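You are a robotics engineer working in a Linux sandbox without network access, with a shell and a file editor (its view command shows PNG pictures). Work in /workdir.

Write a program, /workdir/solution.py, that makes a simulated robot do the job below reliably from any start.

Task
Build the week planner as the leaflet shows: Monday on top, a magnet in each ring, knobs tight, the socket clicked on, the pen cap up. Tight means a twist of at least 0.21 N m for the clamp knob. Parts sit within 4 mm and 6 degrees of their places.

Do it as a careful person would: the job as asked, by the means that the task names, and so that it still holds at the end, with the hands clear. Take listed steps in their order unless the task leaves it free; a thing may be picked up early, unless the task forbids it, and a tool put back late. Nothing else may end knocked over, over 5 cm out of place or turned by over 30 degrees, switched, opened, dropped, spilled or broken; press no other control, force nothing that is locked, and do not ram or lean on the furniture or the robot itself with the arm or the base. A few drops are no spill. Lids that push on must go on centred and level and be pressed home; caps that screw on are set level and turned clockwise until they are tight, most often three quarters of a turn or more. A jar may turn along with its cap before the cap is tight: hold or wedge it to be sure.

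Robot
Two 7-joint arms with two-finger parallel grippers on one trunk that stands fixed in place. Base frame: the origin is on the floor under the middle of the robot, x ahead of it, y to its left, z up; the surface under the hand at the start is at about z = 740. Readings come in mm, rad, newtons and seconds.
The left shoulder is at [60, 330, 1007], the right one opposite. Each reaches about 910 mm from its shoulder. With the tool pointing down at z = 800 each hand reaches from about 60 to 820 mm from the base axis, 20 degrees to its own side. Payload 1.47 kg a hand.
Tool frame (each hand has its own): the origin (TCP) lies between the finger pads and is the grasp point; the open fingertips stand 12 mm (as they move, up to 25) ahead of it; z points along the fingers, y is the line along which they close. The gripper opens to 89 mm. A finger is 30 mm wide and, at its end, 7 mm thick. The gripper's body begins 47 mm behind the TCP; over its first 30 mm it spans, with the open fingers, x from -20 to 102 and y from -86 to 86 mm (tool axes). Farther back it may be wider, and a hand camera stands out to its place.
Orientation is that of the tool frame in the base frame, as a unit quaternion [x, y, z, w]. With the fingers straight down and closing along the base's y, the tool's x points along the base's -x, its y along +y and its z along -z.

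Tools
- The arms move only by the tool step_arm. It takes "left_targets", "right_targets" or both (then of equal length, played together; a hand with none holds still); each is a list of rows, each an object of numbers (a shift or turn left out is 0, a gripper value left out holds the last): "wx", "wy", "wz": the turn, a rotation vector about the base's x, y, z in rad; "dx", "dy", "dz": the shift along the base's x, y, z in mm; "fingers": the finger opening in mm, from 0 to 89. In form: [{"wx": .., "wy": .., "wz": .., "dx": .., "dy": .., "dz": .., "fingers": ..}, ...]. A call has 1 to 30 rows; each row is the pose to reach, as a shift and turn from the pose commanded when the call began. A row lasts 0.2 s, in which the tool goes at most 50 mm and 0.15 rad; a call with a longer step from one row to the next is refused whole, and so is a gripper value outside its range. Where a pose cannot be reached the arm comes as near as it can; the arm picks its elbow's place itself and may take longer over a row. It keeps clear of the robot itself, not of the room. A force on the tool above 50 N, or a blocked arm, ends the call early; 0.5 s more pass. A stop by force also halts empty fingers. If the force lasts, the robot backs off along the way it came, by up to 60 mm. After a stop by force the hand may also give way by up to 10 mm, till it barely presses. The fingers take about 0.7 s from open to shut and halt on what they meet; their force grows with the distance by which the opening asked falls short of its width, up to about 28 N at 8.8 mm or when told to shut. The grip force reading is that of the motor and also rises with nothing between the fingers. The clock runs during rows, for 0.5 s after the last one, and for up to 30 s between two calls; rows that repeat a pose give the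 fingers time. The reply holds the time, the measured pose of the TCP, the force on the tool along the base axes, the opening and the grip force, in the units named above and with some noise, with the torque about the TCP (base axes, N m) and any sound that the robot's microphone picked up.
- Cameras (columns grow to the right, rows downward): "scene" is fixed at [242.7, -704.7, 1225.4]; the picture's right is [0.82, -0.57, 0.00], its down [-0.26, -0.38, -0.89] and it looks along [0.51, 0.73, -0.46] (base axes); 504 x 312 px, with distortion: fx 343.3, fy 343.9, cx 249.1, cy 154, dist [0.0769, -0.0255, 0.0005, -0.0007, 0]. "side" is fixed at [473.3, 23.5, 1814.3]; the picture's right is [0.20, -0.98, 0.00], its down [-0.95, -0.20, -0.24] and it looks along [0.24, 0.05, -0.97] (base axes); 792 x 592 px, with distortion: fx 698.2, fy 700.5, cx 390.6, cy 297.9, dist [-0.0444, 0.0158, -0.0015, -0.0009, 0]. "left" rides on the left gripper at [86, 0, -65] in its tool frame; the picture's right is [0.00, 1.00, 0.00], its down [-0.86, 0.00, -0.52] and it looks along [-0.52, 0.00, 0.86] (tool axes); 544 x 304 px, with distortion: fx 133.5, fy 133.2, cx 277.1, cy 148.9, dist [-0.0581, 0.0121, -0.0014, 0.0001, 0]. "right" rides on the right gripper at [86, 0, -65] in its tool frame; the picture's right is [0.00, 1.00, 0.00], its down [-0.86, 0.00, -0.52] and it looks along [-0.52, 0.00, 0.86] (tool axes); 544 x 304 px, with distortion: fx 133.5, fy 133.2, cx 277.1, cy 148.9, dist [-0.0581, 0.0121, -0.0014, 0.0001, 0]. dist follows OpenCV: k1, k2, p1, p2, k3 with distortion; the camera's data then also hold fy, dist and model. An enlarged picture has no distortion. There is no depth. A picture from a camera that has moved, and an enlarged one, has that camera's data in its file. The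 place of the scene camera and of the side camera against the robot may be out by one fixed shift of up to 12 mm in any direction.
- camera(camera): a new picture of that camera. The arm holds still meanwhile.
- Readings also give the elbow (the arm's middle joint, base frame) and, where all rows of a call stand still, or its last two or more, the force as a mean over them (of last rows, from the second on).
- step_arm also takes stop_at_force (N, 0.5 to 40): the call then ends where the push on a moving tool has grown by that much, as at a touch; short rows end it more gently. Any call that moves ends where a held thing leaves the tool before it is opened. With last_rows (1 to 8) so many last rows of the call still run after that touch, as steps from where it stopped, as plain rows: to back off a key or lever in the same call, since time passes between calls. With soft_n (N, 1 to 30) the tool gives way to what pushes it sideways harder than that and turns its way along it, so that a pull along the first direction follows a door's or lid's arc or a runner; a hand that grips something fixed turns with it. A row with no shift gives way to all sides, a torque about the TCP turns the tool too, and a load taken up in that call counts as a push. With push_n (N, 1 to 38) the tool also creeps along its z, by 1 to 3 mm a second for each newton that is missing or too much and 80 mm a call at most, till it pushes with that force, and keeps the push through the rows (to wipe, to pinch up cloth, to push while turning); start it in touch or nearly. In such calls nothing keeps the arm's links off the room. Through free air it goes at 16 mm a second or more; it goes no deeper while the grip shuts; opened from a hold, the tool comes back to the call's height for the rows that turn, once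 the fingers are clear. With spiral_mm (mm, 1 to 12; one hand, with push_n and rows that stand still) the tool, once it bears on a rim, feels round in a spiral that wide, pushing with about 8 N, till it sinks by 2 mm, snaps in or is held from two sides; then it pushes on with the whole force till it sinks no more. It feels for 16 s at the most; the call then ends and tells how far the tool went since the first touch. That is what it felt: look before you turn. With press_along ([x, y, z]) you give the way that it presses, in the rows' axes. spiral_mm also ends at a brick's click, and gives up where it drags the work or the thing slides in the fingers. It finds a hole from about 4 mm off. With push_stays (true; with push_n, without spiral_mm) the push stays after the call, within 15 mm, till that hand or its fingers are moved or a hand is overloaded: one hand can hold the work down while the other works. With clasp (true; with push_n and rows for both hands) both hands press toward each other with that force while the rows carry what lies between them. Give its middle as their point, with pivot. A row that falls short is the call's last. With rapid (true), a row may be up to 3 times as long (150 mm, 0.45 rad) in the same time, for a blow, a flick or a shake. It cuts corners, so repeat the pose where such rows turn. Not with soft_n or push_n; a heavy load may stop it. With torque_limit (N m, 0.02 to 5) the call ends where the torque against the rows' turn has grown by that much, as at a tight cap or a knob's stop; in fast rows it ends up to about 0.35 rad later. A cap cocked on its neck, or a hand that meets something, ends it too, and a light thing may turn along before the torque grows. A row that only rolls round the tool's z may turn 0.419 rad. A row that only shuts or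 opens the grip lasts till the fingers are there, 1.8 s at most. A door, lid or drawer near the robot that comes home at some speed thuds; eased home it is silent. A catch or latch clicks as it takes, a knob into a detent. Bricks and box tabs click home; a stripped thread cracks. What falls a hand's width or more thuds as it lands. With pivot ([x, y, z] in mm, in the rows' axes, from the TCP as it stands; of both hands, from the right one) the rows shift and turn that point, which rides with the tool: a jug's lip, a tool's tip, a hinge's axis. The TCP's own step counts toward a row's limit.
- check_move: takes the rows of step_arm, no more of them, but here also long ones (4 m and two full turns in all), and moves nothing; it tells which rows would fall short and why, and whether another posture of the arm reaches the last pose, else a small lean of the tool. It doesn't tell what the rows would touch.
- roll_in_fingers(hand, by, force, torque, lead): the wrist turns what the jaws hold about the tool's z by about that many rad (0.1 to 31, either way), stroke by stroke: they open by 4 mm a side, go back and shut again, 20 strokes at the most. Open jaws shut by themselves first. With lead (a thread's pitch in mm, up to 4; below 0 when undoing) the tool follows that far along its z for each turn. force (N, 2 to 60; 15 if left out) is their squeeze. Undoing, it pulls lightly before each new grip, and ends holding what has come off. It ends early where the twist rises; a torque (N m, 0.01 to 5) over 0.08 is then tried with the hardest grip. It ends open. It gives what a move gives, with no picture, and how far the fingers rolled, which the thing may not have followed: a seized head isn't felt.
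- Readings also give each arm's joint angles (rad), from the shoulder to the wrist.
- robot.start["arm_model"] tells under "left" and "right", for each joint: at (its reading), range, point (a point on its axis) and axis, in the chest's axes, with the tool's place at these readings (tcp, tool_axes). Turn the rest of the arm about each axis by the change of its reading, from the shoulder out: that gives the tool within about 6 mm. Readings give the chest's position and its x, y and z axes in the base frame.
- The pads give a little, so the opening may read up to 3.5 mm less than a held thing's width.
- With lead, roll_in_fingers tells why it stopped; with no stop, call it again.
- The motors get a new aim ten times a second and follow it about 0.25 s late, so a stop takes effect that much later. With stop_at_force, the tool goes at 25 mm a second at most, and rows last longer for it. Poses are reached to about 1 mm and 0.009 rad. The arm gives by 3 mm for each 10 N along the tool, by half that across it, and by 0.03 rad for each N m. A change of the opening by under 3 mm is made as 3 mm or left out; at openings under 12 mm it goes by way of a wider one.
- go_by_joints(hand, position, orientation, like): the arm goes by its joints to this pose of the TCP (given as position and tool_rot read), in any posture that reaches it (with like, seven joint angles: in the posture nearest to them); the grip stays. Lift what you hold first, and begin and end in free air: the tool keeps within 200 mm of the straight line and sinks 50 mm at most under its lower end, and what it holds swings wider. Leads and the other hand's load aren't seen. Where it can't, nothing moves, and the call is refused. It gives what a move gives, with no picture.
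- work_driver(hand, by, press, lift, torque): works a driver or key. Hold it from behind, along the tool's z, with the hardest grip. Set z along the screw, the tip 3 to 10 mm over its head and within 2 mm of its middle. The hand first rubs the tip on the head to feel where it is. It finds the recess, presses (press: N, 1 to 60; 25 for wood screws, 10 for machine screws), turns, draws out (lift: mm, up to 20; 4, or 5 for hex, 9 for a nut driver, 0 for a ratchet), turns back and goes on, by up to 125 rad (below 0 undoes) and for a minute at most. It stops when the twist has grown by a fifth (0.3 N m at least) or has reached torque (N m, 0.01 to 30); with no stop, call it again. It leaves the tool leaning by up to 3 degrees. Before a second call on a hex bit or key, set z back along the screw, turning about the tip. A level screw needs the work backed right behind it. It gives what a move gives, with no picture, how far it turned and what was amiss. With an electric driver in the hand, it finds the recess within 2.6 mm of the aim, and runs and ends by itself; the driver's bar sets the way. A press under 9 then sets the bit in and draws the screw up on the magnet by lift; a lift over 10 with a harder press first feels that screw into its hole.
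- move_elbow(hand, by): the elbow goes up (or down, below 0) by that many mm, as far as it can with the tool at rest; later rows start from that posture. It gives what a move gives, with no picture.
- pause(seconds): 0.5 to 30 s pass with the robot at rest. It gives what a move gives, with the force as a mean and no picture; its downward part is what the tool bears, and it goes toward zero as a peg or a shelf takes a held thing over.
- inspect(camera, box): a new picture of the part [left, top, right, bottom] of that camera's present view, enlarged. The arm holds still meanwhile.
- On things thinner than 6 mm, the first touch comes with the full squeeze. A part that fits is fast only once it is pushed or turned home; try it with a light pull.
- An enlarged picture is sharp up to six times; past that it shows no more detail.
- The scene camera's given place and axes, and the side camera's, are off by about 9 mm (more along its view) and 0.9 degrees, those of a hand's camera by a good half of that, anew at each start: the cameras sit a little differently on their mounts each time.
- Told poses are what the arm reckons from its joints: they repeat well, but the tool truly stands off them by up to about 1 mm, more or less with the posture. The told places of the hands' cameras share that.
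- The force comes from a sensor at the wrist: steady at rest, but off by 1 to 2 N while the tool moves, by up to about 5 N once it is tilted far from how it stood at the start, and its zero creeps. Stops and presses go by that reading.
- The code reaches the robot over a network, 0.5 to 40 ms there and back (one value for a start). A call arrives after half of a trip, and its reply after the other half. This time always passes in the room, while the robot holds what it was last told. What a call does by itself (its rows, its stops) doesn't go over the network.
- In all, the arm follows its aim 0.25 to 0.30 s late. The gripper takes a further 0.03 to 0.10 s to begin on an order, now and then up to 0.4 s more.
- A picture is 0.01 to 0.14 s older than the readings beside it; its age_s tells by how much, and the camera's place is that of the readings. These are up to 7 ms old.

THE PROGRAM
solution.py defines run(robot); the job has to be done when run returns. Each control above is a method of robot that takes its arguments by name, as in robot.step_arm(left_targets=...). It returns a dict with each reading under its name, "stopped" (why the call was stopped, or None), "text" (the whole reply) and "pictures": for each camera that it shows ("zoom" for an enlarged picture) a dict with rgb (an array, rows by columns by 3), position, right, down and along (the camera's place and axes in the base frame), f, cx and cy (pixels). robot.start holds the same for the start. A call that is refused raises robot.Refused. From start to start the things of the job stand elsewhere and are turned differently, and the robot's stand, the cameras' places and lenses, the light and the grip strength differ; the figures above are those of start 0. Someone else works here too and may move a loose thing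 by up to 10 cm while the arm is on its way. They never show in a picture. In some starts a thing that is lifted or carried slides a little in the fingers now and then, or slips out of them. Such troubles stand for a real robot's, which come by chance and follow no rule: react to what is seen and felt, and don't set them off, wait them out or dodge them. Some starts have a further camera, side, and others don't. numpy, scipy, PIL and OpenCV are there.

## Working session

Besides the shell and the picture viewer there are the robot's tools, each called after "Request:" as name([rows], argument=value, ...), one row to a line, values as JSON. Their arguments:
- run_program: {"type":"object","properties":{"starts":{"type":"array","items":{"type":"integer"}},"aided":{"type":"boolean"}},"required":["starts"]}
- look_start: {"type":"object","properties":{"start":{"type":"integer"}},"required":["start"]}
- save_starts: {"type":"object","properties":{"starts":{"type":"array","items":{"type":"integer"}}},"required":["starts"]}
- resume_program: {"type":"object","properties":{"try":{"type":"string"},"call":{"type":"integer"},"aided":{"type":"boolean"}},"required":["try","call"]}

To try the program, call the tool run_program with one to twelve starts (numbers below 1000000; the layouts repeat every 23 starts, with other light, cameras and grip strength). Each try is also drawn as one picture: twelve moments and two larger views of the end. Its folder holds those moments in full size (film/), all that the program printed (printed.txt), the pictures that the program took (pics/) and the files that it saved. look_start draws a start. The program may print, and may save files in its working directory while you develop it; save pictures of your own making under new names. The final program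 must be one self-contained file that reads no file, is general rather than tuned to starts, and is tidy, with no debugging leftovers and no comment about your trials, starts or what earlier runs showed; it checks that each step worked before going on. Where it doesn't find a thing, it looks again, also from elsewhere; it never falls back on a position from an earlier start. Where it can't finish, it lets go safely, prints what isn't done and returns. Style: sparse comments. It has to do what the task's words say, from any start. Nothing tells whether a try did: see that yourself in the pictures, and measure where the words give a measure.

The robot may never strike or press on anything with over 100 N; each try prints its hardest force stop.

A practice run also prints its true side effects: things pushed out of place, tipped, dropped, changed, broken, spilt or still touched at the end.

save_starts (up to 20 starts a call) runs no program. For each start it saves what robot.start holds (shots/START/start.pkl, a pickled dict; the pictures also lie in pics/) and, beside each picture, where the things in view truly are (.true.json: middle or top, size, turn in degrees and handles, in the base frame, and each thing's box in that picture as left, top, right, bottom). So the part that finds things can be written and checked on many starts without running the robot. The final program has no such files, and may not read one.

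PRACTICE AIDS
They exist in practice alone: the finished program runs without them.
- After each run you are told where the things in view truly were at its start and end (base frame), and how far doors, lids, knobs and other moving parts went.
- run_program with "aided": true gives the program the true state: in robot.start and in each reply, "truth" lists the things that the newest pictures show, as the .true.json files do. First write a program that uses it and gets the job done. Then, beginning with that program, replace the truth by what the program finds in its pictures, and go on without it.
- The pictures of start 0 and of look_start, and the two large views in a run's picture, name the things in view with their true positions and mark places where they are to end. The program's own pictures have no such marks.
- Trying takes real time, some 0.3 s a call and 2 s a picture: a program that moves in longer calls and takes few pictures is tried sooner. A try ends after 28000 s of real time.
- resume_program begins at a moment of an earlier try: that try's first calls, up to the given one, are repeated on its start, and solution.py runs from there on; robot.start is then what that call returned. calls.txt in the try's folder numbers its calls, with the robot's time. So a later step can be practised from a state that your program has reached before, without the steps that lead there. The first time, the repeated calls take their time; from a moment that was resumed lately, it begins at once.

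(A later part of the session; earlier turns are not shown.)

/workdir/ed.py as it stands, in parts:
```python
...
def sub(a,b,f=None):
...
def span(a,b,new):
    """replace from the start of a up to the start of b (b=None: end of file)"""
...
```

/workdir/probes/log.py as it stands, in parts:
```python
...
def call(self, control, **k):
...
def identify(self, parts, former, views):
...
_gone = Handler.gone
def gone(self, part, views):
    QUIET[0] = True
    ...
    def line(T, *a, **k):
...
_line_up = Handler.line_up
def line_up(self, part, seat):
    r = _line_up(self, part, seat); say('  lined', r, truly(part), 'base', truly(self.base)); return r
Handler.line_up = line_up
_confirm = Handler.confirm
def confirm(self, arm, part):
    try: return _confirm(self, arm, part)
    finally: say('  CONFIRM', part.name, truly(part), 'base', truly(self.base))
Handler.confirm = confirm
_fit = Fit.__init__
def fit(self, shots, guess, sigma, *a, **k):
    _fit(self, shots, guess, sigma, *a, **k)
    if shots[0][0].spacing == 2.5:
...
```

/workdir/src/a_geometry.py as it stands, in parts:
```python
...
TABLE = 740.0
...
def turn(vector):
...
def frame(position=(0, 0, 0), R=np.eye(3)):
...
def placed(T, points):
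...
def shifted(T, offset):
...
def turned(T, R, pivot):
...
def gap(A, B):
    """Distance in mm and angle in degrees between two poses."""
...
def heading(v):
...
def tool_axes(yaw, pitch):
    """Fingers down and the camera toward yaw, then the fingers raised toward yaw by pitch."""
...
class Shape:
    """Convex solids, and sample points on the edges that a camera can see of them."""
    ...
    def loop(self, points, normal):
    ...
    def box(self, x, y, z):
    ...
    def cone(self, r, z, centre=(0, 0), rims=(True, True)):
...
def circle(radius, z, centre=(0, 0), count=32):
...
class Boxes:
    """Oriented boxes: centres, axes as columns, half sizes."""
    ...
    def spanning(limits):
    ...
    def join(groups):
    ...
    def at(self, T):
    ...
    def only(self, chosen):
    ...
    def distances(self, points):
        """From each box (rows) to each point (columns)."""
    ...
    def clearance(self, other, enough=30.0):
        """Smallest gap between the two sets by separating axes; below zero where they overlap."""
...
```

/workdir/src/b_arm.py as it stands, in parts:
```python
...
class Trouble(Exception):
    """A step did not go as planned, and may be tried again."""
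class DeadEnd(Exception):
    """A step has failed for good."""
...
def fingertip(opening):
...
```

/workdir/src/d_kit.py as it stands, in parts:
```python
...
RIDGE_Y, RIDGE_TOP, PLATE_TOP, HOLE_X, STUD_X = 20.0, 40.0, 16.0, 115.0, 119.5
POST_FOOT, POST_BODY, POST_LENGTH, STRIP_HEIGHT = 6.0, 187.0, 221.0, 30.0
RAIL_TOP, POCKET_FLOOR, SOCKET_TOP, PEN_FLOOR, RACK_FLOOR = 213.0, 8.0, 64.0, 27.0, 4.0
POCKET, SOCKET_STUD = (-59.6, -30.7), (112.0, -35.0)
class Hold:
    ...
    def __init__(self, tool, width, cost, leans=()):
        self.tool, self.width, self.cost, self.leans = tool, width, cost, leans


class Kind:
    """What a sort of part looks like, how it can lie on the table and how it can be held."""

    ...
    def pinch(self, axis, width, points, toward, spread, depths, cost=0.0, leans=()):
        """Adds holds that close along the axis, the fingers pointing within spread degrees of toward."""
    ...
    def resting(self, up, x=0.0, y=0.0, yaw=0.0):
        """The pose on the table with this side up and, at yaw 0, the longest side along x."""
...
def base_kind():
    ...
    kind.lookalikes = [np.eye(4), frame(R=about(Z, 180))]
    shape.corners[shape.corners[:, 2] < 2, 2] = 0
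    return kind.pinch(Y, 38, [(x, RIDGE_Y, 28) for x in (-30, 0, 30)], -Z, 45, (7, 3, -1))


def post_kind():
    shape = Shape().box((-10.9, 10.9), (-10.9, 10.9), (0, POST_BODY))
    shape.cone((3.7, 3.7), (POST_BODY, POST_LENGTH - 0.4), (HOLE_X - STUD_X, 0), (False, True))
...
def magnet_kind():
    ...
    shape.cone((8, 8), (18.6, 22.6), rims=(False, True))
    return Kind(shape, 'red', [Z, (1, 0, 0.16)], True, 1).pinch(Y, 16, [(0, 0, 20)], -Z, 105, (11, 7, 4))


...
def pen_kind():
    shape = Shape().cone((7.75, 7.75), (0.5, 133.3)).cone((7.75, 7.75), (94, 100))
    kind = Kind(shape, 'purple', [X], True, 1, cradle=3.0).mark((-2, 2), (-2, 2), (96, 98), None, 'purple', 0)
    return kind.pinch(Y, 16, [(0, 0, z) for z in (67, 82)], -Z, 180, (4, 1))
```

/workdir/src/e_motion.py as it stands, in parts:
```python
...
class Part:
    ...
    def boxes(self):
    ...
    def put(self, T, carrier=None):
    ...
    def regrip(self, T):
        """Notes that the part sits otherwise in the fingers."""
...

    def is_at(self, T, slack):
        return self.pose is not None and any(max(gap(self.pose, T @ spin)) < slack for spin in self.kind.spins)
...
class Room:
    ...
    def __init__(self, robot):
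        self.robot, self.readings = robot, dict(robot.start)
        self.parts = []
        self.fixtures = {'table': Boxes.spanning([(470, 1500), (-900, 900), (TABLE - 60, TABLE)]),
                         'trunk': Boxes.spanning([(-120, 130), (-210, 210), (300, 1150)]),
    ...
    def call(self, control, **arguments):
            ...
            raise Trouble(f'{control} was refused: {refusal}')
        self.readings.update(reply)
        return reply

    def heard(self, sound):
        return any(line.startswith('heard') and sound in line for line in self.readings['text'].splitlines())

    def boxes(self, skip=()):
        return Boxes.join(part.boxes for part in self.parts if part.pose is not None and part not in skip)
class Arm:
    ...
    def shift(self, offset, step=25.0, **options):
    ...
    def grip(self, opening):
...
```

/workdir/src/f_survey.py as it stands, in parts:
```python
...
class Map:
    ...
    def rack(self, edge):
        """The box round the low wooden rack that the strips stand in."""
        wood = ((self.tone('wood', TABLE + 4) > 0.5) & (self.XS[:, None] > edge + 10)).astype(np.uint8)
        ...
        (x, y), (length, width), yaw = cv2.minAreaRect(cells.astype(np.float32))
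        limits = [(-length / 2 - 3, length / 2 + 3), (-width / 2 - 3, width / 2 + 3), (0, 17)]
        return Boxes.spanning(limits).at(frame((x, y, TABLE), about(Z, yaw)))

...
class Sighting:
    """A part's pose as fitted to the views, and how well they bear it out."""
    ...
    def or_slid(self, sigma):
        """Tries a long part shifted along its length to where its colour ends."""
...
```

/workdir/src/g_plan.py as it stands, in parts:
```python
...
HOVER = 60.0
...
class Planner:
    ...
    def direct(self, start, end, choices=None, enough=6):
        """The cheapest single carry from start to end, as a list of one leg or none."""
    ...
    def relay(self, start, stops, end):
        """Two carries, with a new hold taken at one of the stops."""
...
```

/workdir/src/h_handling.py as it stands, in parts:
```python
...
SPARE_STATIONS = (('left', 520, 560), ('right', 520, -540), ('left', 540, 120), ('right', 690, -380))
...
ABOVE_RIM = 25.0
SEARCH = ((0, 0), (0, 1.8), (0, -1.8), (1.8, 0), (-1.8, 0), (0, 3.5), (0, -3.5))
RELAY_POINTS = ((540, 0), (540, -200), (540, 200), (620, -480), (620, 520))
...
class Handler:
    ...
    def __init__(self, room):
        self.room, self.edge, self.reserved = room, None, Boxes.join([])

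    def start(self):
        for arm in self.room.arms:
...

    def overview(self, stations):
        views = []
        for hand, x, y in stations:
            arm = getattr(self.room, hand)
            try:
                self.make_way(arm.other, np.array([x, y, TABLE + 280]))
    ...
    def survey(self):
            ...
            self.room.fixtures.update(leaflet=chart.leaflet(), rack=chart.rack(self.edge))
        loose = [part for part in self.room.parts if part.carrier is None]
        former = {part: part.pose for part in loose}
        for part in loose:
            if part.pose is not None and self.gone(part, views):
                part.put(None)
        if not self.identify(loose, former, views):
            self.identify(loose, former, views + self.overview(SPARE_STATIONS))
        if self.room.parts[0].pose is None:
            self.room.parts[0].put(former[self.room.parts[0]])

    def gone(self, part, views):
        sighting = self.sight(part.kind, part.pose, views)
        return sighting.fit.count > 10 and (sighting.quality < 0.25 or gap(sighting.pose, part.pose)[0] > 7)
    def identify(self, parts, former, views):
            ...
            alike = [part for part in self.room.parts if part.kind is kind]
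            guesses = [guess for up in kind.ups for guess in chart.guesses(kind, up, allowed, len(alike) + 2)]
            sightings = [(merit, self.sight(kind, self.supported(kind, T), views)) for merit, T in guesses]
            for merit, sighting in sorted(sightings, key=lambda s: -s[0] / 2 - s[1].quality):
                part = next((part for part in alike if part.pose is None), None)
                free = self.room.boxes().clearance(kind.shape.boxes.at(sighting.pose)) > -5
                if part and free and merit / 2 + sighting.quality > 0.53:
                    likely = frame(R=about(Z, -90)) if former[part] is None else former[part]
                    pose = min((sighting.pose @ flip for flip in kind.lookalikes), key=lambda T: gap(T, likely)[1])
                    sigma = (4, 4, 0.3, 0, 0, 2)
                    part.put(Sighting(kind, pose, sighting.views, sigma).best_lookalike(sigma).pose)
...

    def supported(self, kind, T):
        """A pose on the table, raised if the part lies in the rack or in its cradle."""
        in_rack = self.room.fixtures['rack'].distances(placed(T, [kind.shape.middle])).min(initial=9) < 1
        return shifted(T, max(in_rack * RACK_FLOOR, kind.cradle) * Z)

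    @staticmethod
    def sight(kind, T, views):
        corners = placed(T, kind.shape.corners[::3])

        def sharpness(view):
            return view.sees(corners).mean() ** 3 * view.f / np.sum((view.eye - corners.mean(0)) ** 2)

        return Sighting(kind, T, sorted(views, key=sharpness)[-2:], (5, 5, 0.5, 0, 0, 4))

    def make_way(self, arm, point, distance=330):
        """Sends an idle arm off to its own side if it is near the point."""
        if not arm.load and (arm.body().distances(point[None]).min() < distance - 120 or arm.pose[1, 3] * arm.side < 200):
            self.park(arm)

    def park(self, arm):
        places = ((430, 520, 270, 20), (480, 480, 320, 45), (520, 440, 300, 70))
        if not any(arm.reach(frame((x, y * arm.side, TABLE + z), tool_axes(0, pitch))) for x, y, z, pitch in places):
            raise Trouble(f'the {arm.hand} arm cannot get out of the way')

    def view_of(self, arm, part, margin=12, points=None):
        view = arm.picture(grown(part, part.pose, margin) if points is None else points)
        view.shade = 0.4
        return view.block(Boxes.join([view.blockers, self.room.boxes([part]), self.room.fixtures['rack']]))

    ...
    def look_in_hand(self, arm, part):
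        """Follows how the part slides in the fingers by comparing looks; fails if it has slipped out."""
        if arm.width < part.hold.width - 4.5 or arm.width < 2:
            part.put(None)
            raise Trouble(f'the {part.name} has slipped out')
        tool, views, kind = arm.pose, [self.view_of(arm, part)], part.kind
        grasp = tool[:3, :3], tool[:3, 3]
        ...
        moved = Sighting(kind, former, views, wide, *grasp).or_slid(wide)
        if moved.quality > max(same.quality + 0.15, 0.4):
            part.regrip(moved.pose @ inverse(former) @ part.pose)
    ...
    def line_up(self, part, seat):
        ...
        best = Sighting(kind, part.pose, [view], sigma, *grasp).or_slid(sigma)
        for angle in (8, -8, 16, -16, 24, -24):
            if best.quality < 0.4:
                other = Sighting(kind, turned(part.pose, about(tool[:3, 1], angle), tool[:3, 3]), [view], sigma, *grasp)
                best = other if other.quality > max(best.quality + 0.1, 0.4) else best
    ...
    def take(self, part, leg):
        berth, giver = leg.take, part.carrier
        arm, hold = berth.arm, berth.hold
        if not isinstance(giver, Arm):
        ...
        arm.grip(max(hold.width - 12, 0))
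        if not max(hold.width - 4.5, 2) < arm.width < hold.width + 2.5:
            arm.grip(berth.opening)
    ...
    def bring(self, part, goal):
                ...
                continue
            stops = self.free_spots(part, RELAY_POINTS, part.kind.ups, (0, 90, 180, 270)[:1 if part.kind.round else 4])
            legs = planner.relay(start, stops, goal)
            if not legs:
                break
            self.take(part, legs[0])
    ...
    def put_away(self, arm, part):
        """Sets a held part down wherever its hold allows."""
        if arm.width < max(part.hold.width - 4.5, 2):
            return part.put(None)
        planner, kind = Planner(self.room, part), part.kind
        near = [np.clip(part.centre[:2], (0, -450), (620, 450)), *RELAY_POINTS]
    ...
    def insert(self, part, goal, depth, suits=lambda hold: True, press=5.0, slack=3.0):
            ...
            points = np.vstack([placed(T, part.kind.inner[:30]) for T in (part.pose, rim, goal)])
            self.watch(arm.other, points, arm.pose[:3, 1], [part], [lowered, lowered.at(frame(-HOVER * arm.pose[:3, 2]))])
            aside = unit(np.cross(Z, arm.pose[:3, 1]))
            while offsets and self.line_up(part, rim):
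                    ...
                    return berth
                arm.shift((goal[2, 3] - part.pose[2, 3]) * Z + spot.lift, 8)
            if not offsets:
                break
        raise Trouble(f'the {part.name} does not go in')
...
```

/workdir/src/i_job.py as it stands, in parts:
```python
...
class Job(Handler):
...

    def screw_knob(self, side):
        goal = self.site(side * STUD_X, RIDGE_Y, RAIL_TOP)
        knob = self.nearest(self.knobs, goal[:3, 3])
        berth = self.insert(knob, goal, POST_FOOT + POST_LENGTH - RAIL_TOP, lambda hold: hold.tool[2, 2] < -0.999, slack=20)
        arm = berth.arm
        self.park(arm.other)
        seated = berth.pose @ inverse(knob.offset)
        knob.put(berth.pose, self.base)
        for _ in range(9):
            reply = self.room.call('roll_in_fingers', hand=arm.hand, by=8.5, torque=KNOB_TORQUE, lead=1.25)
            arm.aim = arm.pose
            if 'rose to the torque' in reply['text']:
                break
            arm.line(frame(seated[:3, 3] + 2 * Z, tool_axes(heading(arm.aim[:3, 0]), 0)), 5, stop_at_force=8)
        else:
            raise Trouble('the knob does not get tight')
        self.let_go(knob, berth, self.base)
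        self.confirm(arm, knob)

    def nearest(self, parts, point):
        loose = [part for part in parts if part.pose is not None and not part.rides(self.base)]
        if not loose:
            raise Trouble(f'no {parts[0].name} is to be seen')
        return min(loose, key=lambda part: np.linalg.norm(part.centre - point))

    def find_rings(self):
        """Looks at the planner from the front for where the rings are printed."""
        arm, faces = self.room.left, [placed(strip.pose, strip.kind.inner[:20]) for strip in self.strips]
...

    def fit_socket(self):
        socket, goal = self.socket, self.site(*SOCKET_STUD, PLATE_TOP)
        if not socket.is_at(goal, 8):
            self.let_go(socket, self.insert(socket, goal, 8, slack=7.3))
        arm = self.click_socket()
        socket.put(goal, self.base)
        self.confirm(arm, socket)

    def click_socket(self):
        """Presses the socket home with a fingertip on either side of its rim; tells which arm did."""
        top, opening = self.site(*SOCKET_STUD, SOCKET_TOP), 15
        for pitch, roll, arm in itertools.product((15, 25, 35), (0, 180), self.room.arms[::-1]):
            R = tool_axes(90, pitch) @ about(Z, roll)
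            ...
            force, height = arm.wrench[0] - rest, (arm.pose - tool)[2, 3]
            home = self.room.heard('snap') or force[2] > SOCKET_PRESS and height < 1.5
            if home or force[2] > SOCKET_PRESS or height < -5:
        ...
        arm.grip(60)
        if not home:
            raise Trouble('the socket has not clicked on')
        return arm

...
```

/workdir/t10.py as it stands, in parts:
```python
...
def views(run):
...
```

View /workdir/tmp/m.png

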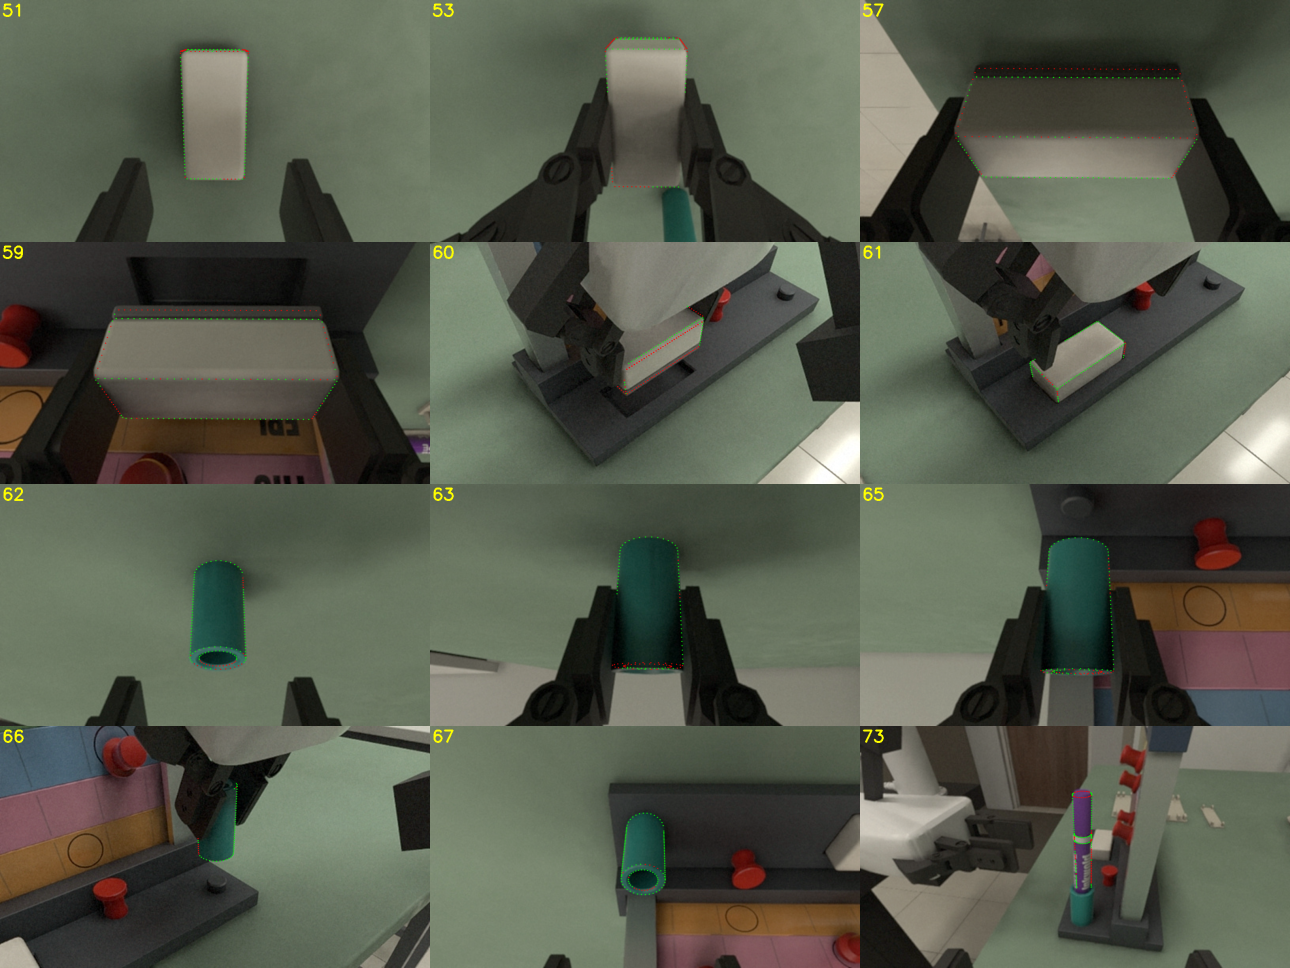

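```bash
cd /workdir && cat > t22.py <<'E'
from t10 import *
def cases(name,runs):
    C=[]
    for r in runs:
        for v in views(r):
            f=[f for f in v.p['fits'] if f[0]==name]
            if f: v.shade=0.4; v.pose=v.p['pose2']; C.append((v,f[-1][2]))
    return C
def tune(make,best,steps,C,sigma=(1.5,1.5,1.5,0.5,0.5,0.5),n=3):
    def score(**k):
        K=make(**k); return np.array([Sighting(K,T,[v],sigma).fit.score for v,T in C])
    b=score(**best); bs=b.mean(); print('was',bs.round(3),b)
    for it in range(n):
        for k,d in steps.items():
            for s in (1,-1):
                t=dict(best); t[k]=round(t[k]+s*d,2); q=score(**t).mean()
                if q>bs+0.002: best,bs=t,q; break
    print(best,bs.round(3),score(**best),flush=True)
def er(a,b,h,f,i,z0):
    return Kind(Shape().box((i-a,a-i),(i-b,b-i),(z0,f)).box((-a,a),(-b,b),(f,h)),'light',[Z,Y])
def so(r,h,b,c):
    s=Shape(1.5).cone((r,r),(0.2,h-c),rims=(True,False)).cone((r,r-c),(h-c,h),rims=(False,True)).loop(circle(b,h),Z)
    return Kind(s,'teal',[Z,X],True,1)
if sys.argv[1]=='e': tune(er,dict(a=35,b=16.7,h=25.5,f=4,i=0.5,z0=0.2),dict(a=0.4,b=0.3,h=0.3,f=0.4,i=0.5),cases('eraser',['039_start12']))
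if sys.argv[1]=='s': tune(so,dict(r=12.9,h=48,b=8.7,c=0.6),dict(r=0.15,h=0.5,b=0.3,c=0.3),cases('socket',['039_start12']))
E
export OMP_NUM_THREADS=1; (python3 t22.py e & python3 t22.py s; wait)
```

```text
was 0.452 [0.47 0.27 0.36 0.36 0.65 0.61]
{'r': 13.05, 'h': 48, 'b': 8.7, 'c': 0.9} 0.469 [0.49 0.29 0.38 0.39 0.66 0.6 ]
was 0.506 [0.71 0.5  0.4  0.54 0.73 0.41 0.34 0.43 0.44 0.45 0.6 ]
{'a': 35.4, 'b': 16.7, 'h': 25.5, 'f': 4, 'i': 0.5, 'z0': 0.2} 0.511 [0.76 0.48 0.43 0.53 0.72 0.41 0.35 0.45 0.47 0.43 0.58]
```

```bash
cd /workdir && for x in 020_start1:115 025_start0:105 025_start0:585 028_start0:534 029_start1:192 029_start1:536 041_start8:225; do r=${x%:*}; c=${x#*:}; echo "== $x $(grep -B40 "^\[$c\].*left the tool" runs/$r/dev.txt | grep TAKE | tail -1 | sed 's/  */ /g' | cut -c1-150)"; grep -A12 "^\[$c\].*left the tool" runs/$r/dev.txt | grep found | head -1| cut -c1-150; awk -v c=$c '$1+0>=c-7 && $1+0<=c' runs/$r/calls.txt | cut -c1-34 | tr -s ' ' | tr '\n' ';'; echo; done
```

```text
== 020_start1:115 [102] TAKE post right c3.8 h[ 0. -17. 110.] o35 [ 690 -228 769] z[-0. 0. -1.] x[1. 0. 0.] -> [643 133 856] z[ 1. 0. -0.] x[0. 0. 1.]
[129] found 30 35 1.2 post [ 691 -228  752]
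108 142.3 s go_by_joints;109 143.9 s step_arm;110 143.9 s inspect;111 145.0 s step_arm;112 147.0 s step_arm;113 148.2 s step_arm;114 148.2 s inspect;115 149.6 s step_arm;
== 025_start0:105 [91] TAKE base left c3.6 h[-4. 20. 44.] o58 [717 85 785] z[ 0.04 -0.26 -0.97] x[-0.1 1. -0.3] -> [640 40 784] z[ 0. -0.26 -0.97] x[-0. 1. -0.3]
[119] found 32 37 0.9 base [641  43 760]
98 110.7 s inspect;99 111.7 s step_arm;100 113.9 s step_arm;101 115.2 s step_arm;102 115.2 s inspect;103 117.3 s step_arm;104 117.3 s inspect;105 118.8 s go_by_joints;
== 025_start0:585 [573] TAKE head rail right c4.6 h[ 6. 0. 33.] o42 [ 723 -297 772] z[ 0.26 -0.01 -0.97] x[ 1. -0. 0.3] -> [641 30 965] z[-0. 0.26 -0.97] x[-0. 1. 0.3]
578 652.7 s inspect;579 653.8 s step_arm;580 655.8 s step_arm;581 657.1 s step_arm;582 657.1 s inspect;583 658.3 s step_arm;584 658.3 s inspect;585 659.9 s go_by_joints;
== 028_start0:534 [517] TAKE head rail right c4.9 h[ 6. 0. 33.] o42 [ 651 -276 773] z[ 0.26 -0.01 -0.97] x[ 1. -0.1 0.3] -> [640 31 965] z[-0. 0.26 -0.97] x[-0. 1. 0.3]
[549] found 83 88 1.2 head [ 680 -175  751]
527 597.7 s step_arm;528 599.6 s step_arm;529 601.0 s step_arm;530 601.0 s inspect;531 602.2 s step_arm;532 602.2 s inspect;533 604.0 s go_by_joints;534 605.4 s go_by_joints;
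== 029_start1:192 [178] TAKE Wednesday strip left c6.5 h[95. 0. 44.] o14 [748 261 783] z[ 0.25 0.26 -0.93] x[ 0.1 -1. -0.2] -> [562 445 784] z[-0. 0.26 -0.97] x[ 0. -1.
[206] found 37 42 1.1 Wedn [753 355 755]
185 230.0 s go_by_joints;186 232.2 s step_arm;187 232.3 s inspect;188 233.4 s step_arm;189 235.4 s step_arm;190 236.6 s step_arm;191 236.6 s inspect;192 237.9 s step_arm;
== 029_start1:536 [520] TAKE head rail right c4.7 h[12. 0. 30.] o35 [ 634 -279 771] z[ 0.5 0.02 -0.87] x[0.9 0. 0.5] -> [660 9 964] z[ 0. 0.5 -0.87] x[0. 0.9 0.5]
[549] found 83 88 1.3 head [ 646 -336  751]; sock [ 719 -362  764]
529 621.5 s inspect;530 622.7 s step_arm;531 624.8 s step_arm;532 626.2 s step_arm;533 626.2 s inspect;534 627.4 s step_arm;535 627.4 s inspect;536 629.0 s go_by_joints;
== 041_start8:225 [212] TAKE Friday strip left c4.6 h[-5. 0. 44.] o19 [716 360 788] z[ 0. -0.26 -0.97] x[ 0. -1. 0.3] -> [653 34 824] z[-0. -0.26 -0.96] x[-0. -1. 0.3]
[240] found 47 52 0.9 Frid [717 355 759]
218 258.1 s go_by_joints;219 259.2 s step_arm;220 259.3 s inspect;221 260.3 s step_arm;222 262.5 s step_arm;223 263.7 s step_arm;224 263.8 s inspect;225 265.2 s step_arm;
```

```bash
cd /workdir && python3 - <<'E'
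from ed import *
# --- line-up with both cameras
span('    def line_up(self, part, seat):','        for angle in (8, -8','''    def line_up(self, part, seat):
        """Measures how a held part stands to the rim of its seat; the fingers hide so much of a short one that it takes both cameras."""
        arm, kind, ends = part.carrier, part.kind, grown(part, seat, 20)
        tool, points = arm.pose, np.vstack([grown(part, part.pose, 15), ends, ends - 20 * Z])
        views = [self.view_on_site(arm.other, part, points)]
        if not kind.slender:
            with contextlib.suppress(Trouble):
                views.append(self.view_on_site(arm, part, points))
        sigma, grasp = (3, 0.5, 3, 0.3, 2, 0.3), (tool[:3, :3], tool[:3, 3])
        best = Sighting(kind, part.pose, views, sigma, *grasp).or_slid(sigma)
''')
sub("angle), tool[:3, 3]), [view], sigma, *grasp)","angle), tool[:3, 3]), views, sigma, *grasp)")
sub('''            self.watch(arm.other, points, arm.pose[:3, 1], [part], [lowered, lowered.at(frame(-HOVER * arm.pose[:3, 2]))])
''','''            line = arm.pose[:3, 1] * (1 if part.kind.slender else 0.2)
            self.watch(arm.other, points, line, [part], [lowered, lowered.at(frame(-HOVER * arm.pose[:3, 2]))])
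''')
sub('''                arm.shift((goal[2, 3] - part.pose[2, 3]) * Z + spot.lift, 8)
''','''                arm.shift((goal[2, 3] - part.pose[2, 3]) * Z + spot.lift, 8)
                part.check_held()
''')
sub('''        if arm.width < part.hold.width - 4.5 or arm.width < 2:
            part.put(None)
            raise Trouble(f'the {part.name} has slipped out')
''','''        part.check_held()
''')
sub('''        if arm.width < max(part.hold.width - 4.5, 2):
            return part.put(None)
''','''        if not part.hold.fits(arm.width):
            return part.put(None)
''')
sub("        if not max(hold.width - 4.5, 2) < arm.width < hold.width + 2.5:","        if not hold.fits(arm.width) or arm.width > hold.width + 2.5:")
sub('''        self.tool, self.width, self.cost, self.leans = tool, width, cost, leans
''','''        self.tool, self.width, self.cost, self.leans = tool, width, cost, leans

    def fits(self, opening):
        return opening > max(self.width - 4.5, 2)
''')
sub('''    def is_at(self, T, slack):''','''    def check_held(self):
        if not self.hold.fits(self.carrier.width):
            self.put(None)
            raise Trouble(f'the {self.name} has slipped out')

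    def is_at(self, T, slack):''')
sub("max(same.quality + 0.15, 0.4)","max(same.quality + 0.15, 0.3)")
sub("(0, 3.5), (0, -3.5))","(0, 3.5), (0, -3.5), (3.5, 0), (-3.5, 0))")
# --- knob
span('    def screw_knob(self, side):','    def nearest','''    def screw_knob(self, side):
        """Sets a knob on its stud, centres the fingers on it and turns it till it is tight."""
        goal = self.site(side * STUD_X, RIDGE_Y, RAIL_TOP)
        knob, depth = self.nearest(self.knobs, goal[:3, 3]), POST_FOOT + POST_LENGTH - RAIL_TOP
        berth = self.insert(knob, goal, depth, lambda hold: hold.tool[2, 2] < -0.999, slack=depth - 3.5)
        arm = berth.arm
        self.park(arm.other)
        knob.put(knob.pose, self.base)
        arm.grip(berth.opening)
        axis = Sighting(knob.kind, knob.pose, [self.view_of(arm, knob)], (1.5, 1.5, 0.3, 0.3, 0.3, 0)).pose[:2, 3]
        knob.put(berth.pose, self.base)
        for _ in range(9):
            centred = frame((*axis, goal[2, 3] + 5 + fingertip(30)), tool_axes(heading(arm.aim[:3, 0]), 0))
            arm.line(centred, 5, stop_at_force=8)
            reply = self.room.call('roll_in_fingers', hand=arm.hand, by=8.5, torque=KNOB_TORQUE, lead=1.25)['text']
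            arm.aim = arm.pose
            if 'rose to the torque' in reply or 'shut on nothing' in reply:
                break
        self.let_go(knob, berth, self.base)
        if 'shut on nothing' in reply:
            knob.put(None)
            raise Trouble('the knob has fallen off')
        if 'rose to the torque' not in reply:
            raise DeadEnd('the knob does not get tight')
        self.confirm(arm, knob)

''')
# --- survey
span('    def overview(self, stations):','            try:','''    def overview(self, stations):
        views = []
        for hand, x, y in stations:
            arm, y = getattr(self.room, hand), y + (0, 0, 50, -50)[self.surveys % 4]
''')
sub('''        self.room, self.edge, self.reserved = room, None, Boxes.join([])
''','''        self.room, self.edge, self.reserved = room, None, Boxes.join([])
        self.surveys, self.handled = 0, None
''')
span('        loose = [part for part in self.room.parts if part.carrier is None]\n        former','    def gone','''        loose = [part for part in self.room.parts if part.carrier is None]
        former = {part: part.pose for part in loose}
        for part in loose:
            if part is self.handled or part.pose is not None and self.gone(part, views):
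                part.put(None)
        if not self.identify(loose, former, views):
            self.identify(loose, former, views + self.overview(SPARE_STATIONS))
        for part in loose:
            part.put(former[part] if part.pose is None else part.pose)
        self.surveys += 1

''')
span('            guesses = [guess for up in kind.ups','                if part and free','''            guesses = [guess for up in kind.ups for guess in chart.guesses(kind, up, allowed, len(alike) + 2)]
            fallen = [(merit - 0.1, pose) for merit, T in guesses * (self.surveys > 0) for pose in self.propped(kind, T, views)]
            guesses = [(merit, self.supported(kind, T)) for merit, T in guesses]
            sightings = [(merit, self.sight(kind, T, views)) for merit, T in guesses]
            sightings += [(merit, self.sight(kind, T, views, (5, 5, 1.5, 2, 2, 4))) for merit, T in fallen]
            for merit, sighting in sorted(sightings, key=lambda s: -s[0] / 2 - s[1].quality):
                part = next((part for part in alike if part.pose is None), None)
                free = self.room.boxes().clearance(kind.shape.boxes.at(sighting.pose)) > -5
''')
span('    def supported(self, kind, T):','        corners = placed(T, kind.shape.corners[::3])','''    def supported(self, kind, T):
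        """A pose on the table, raised if the part lies in the rack or in its cradle."""
        foot = np.r_[placed(T, kind.shape.middle)[:2], TABLE]
        in_rack = self.room.fixtures['rack'].distances(foot[None]).min(initial=9) < 1
        return shifted(T, max(in_rack * RACK_FLOOR, kind.cradle) * Z)

    def propped(self, kind, T, views):
        """Poses in which a part that seems to be at T would lie on low things, or lean on them."""
        things, centre = Boxes.join([self.room.boxes(), self.room.fixtures['rack']]), placed(T, kind.shape.middle)
        ray = min((view.eye - centre for view in views), key=np.linalg.norm)
        footprint, levels = (placed(T, kind.inner) - centre) * [1, 1, 0], np.arange(46)
        along = np.linalg.svd(footprint)[2][0]
        slopes = np.array([a * along + b * np.cross(Z, along) for a in np.linspace(-0.4, 0.4, 81) for b in (0, -0.25, 0.25, -0.5, 0.5)])
        poses = []
        for rise, points in itertools.product(range(6, 45, 6), (footprint, np.outer(footprint @ along, along))):
            foot = np.r_[(centre + ray * rise / ray[2])[:2], TABLE]
            inside = things.distances(((foot + points)[:, None] + np.outer(levels, Z)).reshape(-1, 3)).min(0, initial=9) < 0.5
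            lifts = ((inside.reshape(len(points), -1) * levels).max(1) - slopes @ points.T).max(1)
            slope, lift = slopes[lifts.round(3).argmin()], lifts.min()
            pose = turned(shifted(T, (foot - centre) * [1, 1, 0]), turn(np.cross(slope, Z)), foot)
            pose = shifted(pose, lift * Z)
            if abs(lift - rise) < 4.5 and all(max(gap(pose, other)) > 3 for other in poses):
                poses.append(pose)
        return poses

    @staticmethod
    def sight(kind, T, views, sigma=(5, 5, 0.5, 0, 0, 4)):
''')
sub("sorted(views, key=sharpness)[-2:], (5, 5, 0.5, 0, 0, 4))","sorted(views, key=sharpness)[-2:], sigma)")
sub('''        berth, giver = leg.take, part.carrier
''','''        berth, giver, self.handled = leg.take, part.carrier, part
''')
sub('''        """The box round the low wooden rack that the strips stand in."""''','''        """The boxes round the low wooden rack that the strips stand in: its floor, and a comb to the left and right."""''')
sub('''        limits = [(-length / 2 - 3, length / 2 + 3), (-width / 2 - 3, width / 2 + 3), (0, 17)]
        return Boxes.spanning(limits).at(''','''        if abs(np.sin(np.radians(yaw))) > 0.7:
            length, width, yaw = width, length, yaw - 90
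        a, b = length / 2 + 3, width / 2 + 3
        limits = [[(-a, a), span, (0, top)] for span, top in (((-b, b), RACK_FLOOR), ((-b, 20 - b), 17), ((b - 20, b), 17))]
        return Boxes.spanning(limits).at(''')
sub("cradle=3.0","cradle=1.5")
# --- upside-down parts
span('            stops = self.free_spots(part, RELAY_POINTS, part.kind.ups','            if not legs:\n                break','''            yaws = (0, 90, 180, 270)[:1 if part.kind.round and part.pose[2, 2] > 0.9 else 4]
            legs = planner.relay(start, self.free_spots(part, RELAY_POINTS, part.kind.ups, yaws), goal)
            if not legs and part.pose[2, 2] < -0.9:
                on_side = self.free_spots(part, RELAY_POINTS, part.kind.ups[1:], yaws)
                legs = next(filter(None, (planner.direct(start, stop) for stop in on_side)), [])
''')
sub("    return Kind(shape, 'red', [Z, (1, 0, 0.16)], True, 1).pinch(Y, 16, [(0, 0, 20)], -Z, 105, (11, 7, 4))","    kind = Kind(shape, 'red', [Z, (1, 0, 0.16)], True, 1).pinch(Y, 16, [(0, 0, 20)], -Z, 105, (11, 7, 4))\n    return kind.pinch(Y, 22, [(0, 0, 2)], Z, 60, (6,), 2.0)")
sub('''    shape.corners[shape.corners[:, 2] < 2, 2] = 0
''','''    shape.corners[shape.corners[:, 2] < 2, 2] = 0
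    (left, front), (right, back) = np.add(POCKET, [(-36.6, -17.6), (36.6, 17.6)])
    plate = [[(-135, 135), y, (1.9, 16)] for y in ((-60, front), (back, 60))]
    plate += [[x, (front, back), (1.9, z)] for x, z in (((-135, left), 16), ((left, right), POCKET_FLOOR), ((right, 135), 16))]
    shape.boxes = Boxes.join([Boxes.spanning(plate), shape.boxes.only([2, 3])])
''')
# --- socket
sub('''        self.readings.update(reply)
''','''        self.readings.update(reply)
        self.snaps += any(line.startswith('heard') and 'snap' in line for line in reply['text'].splitlines())
''')
span("    def heard(self, sound):","    def boxes(self, skip","")
sub("        self.parts = []\n        self.fixtures","        self.parts, self.snaps = [], 0\n        self.fixtures")
span('    def fit_socket(self):','    def click_socket','''    def fit_socket(self):
        socket, goal, snaps = self.socket, self.site(*SOCKET_STUD, PLATE_TOP), self.room.snaps
        if not socket.is_at(goal, 8):
            berth = self.insert(socket, goal, 8, slack=7.3)
            if self.room.snaps == snaps and (socket.pose - goal)[2, 3] < 2:
                berth.arm.shift(berth.spot.lift, 8)
                socket.regrip(socket.pose @ socket.kind.lookalikes[1])
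                raise Trouble('the socket is upside down')
            self.let_go(socket, berth, self.base)
        self.confirm(self.click_socket(), socket)

''')
sub("        top, opening = self.site(*SOCKET_STUD, SOCKET_TOP), 15\n","        top, opening, snaps = self.site(*SOCKET_STUD, SOCKET_TOP), 15, self.room.snaps\n")
sub("self.room.heard('snap') or","self.room.snaps > snaps or")
sub('''        if not home:
            raise Trouble('the socket has not clicked on')
''','''        if height < -5:
            self.socket.put(None)
        if not home:
            raise Trouble('the socket has not clicked on')
''')
E
python3 - <<'E'
import numpy as np
exec(''.join(open(f).read() for f in sorted(__import__('glob').glob('/workdir/src/*.py'))))
k=magnet_kind(); T=k.resting(k.ups[1]); print(placed(T,[[-11,0,0],[-11,0,3.4],[-8,0,18.6],[-8,0,22.6]])[:,2]-TABLE, T[2,2])
E
```

```text
[0.         0.5371677  5.90094522 6.53290722] 0.15799050110667284
```

```bash
cd /workdir && wc -l src/* probes/log.py probes/p19.py dry_hooks.py
```

```text
   194 src/a_geometry.py
   153 src/b_arm.py
   193 src/c_vision.py
   199 src/d_kit.py
   297 src/e_motion.py
   118 src/f_survey.py
   144 src/g_plan.py
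   495 src/h_handling.py
   263 src/i_job.py
   151 probes/log.py
    44 probes/p19.py
    32 dry_hooks.py
  2283 total
```

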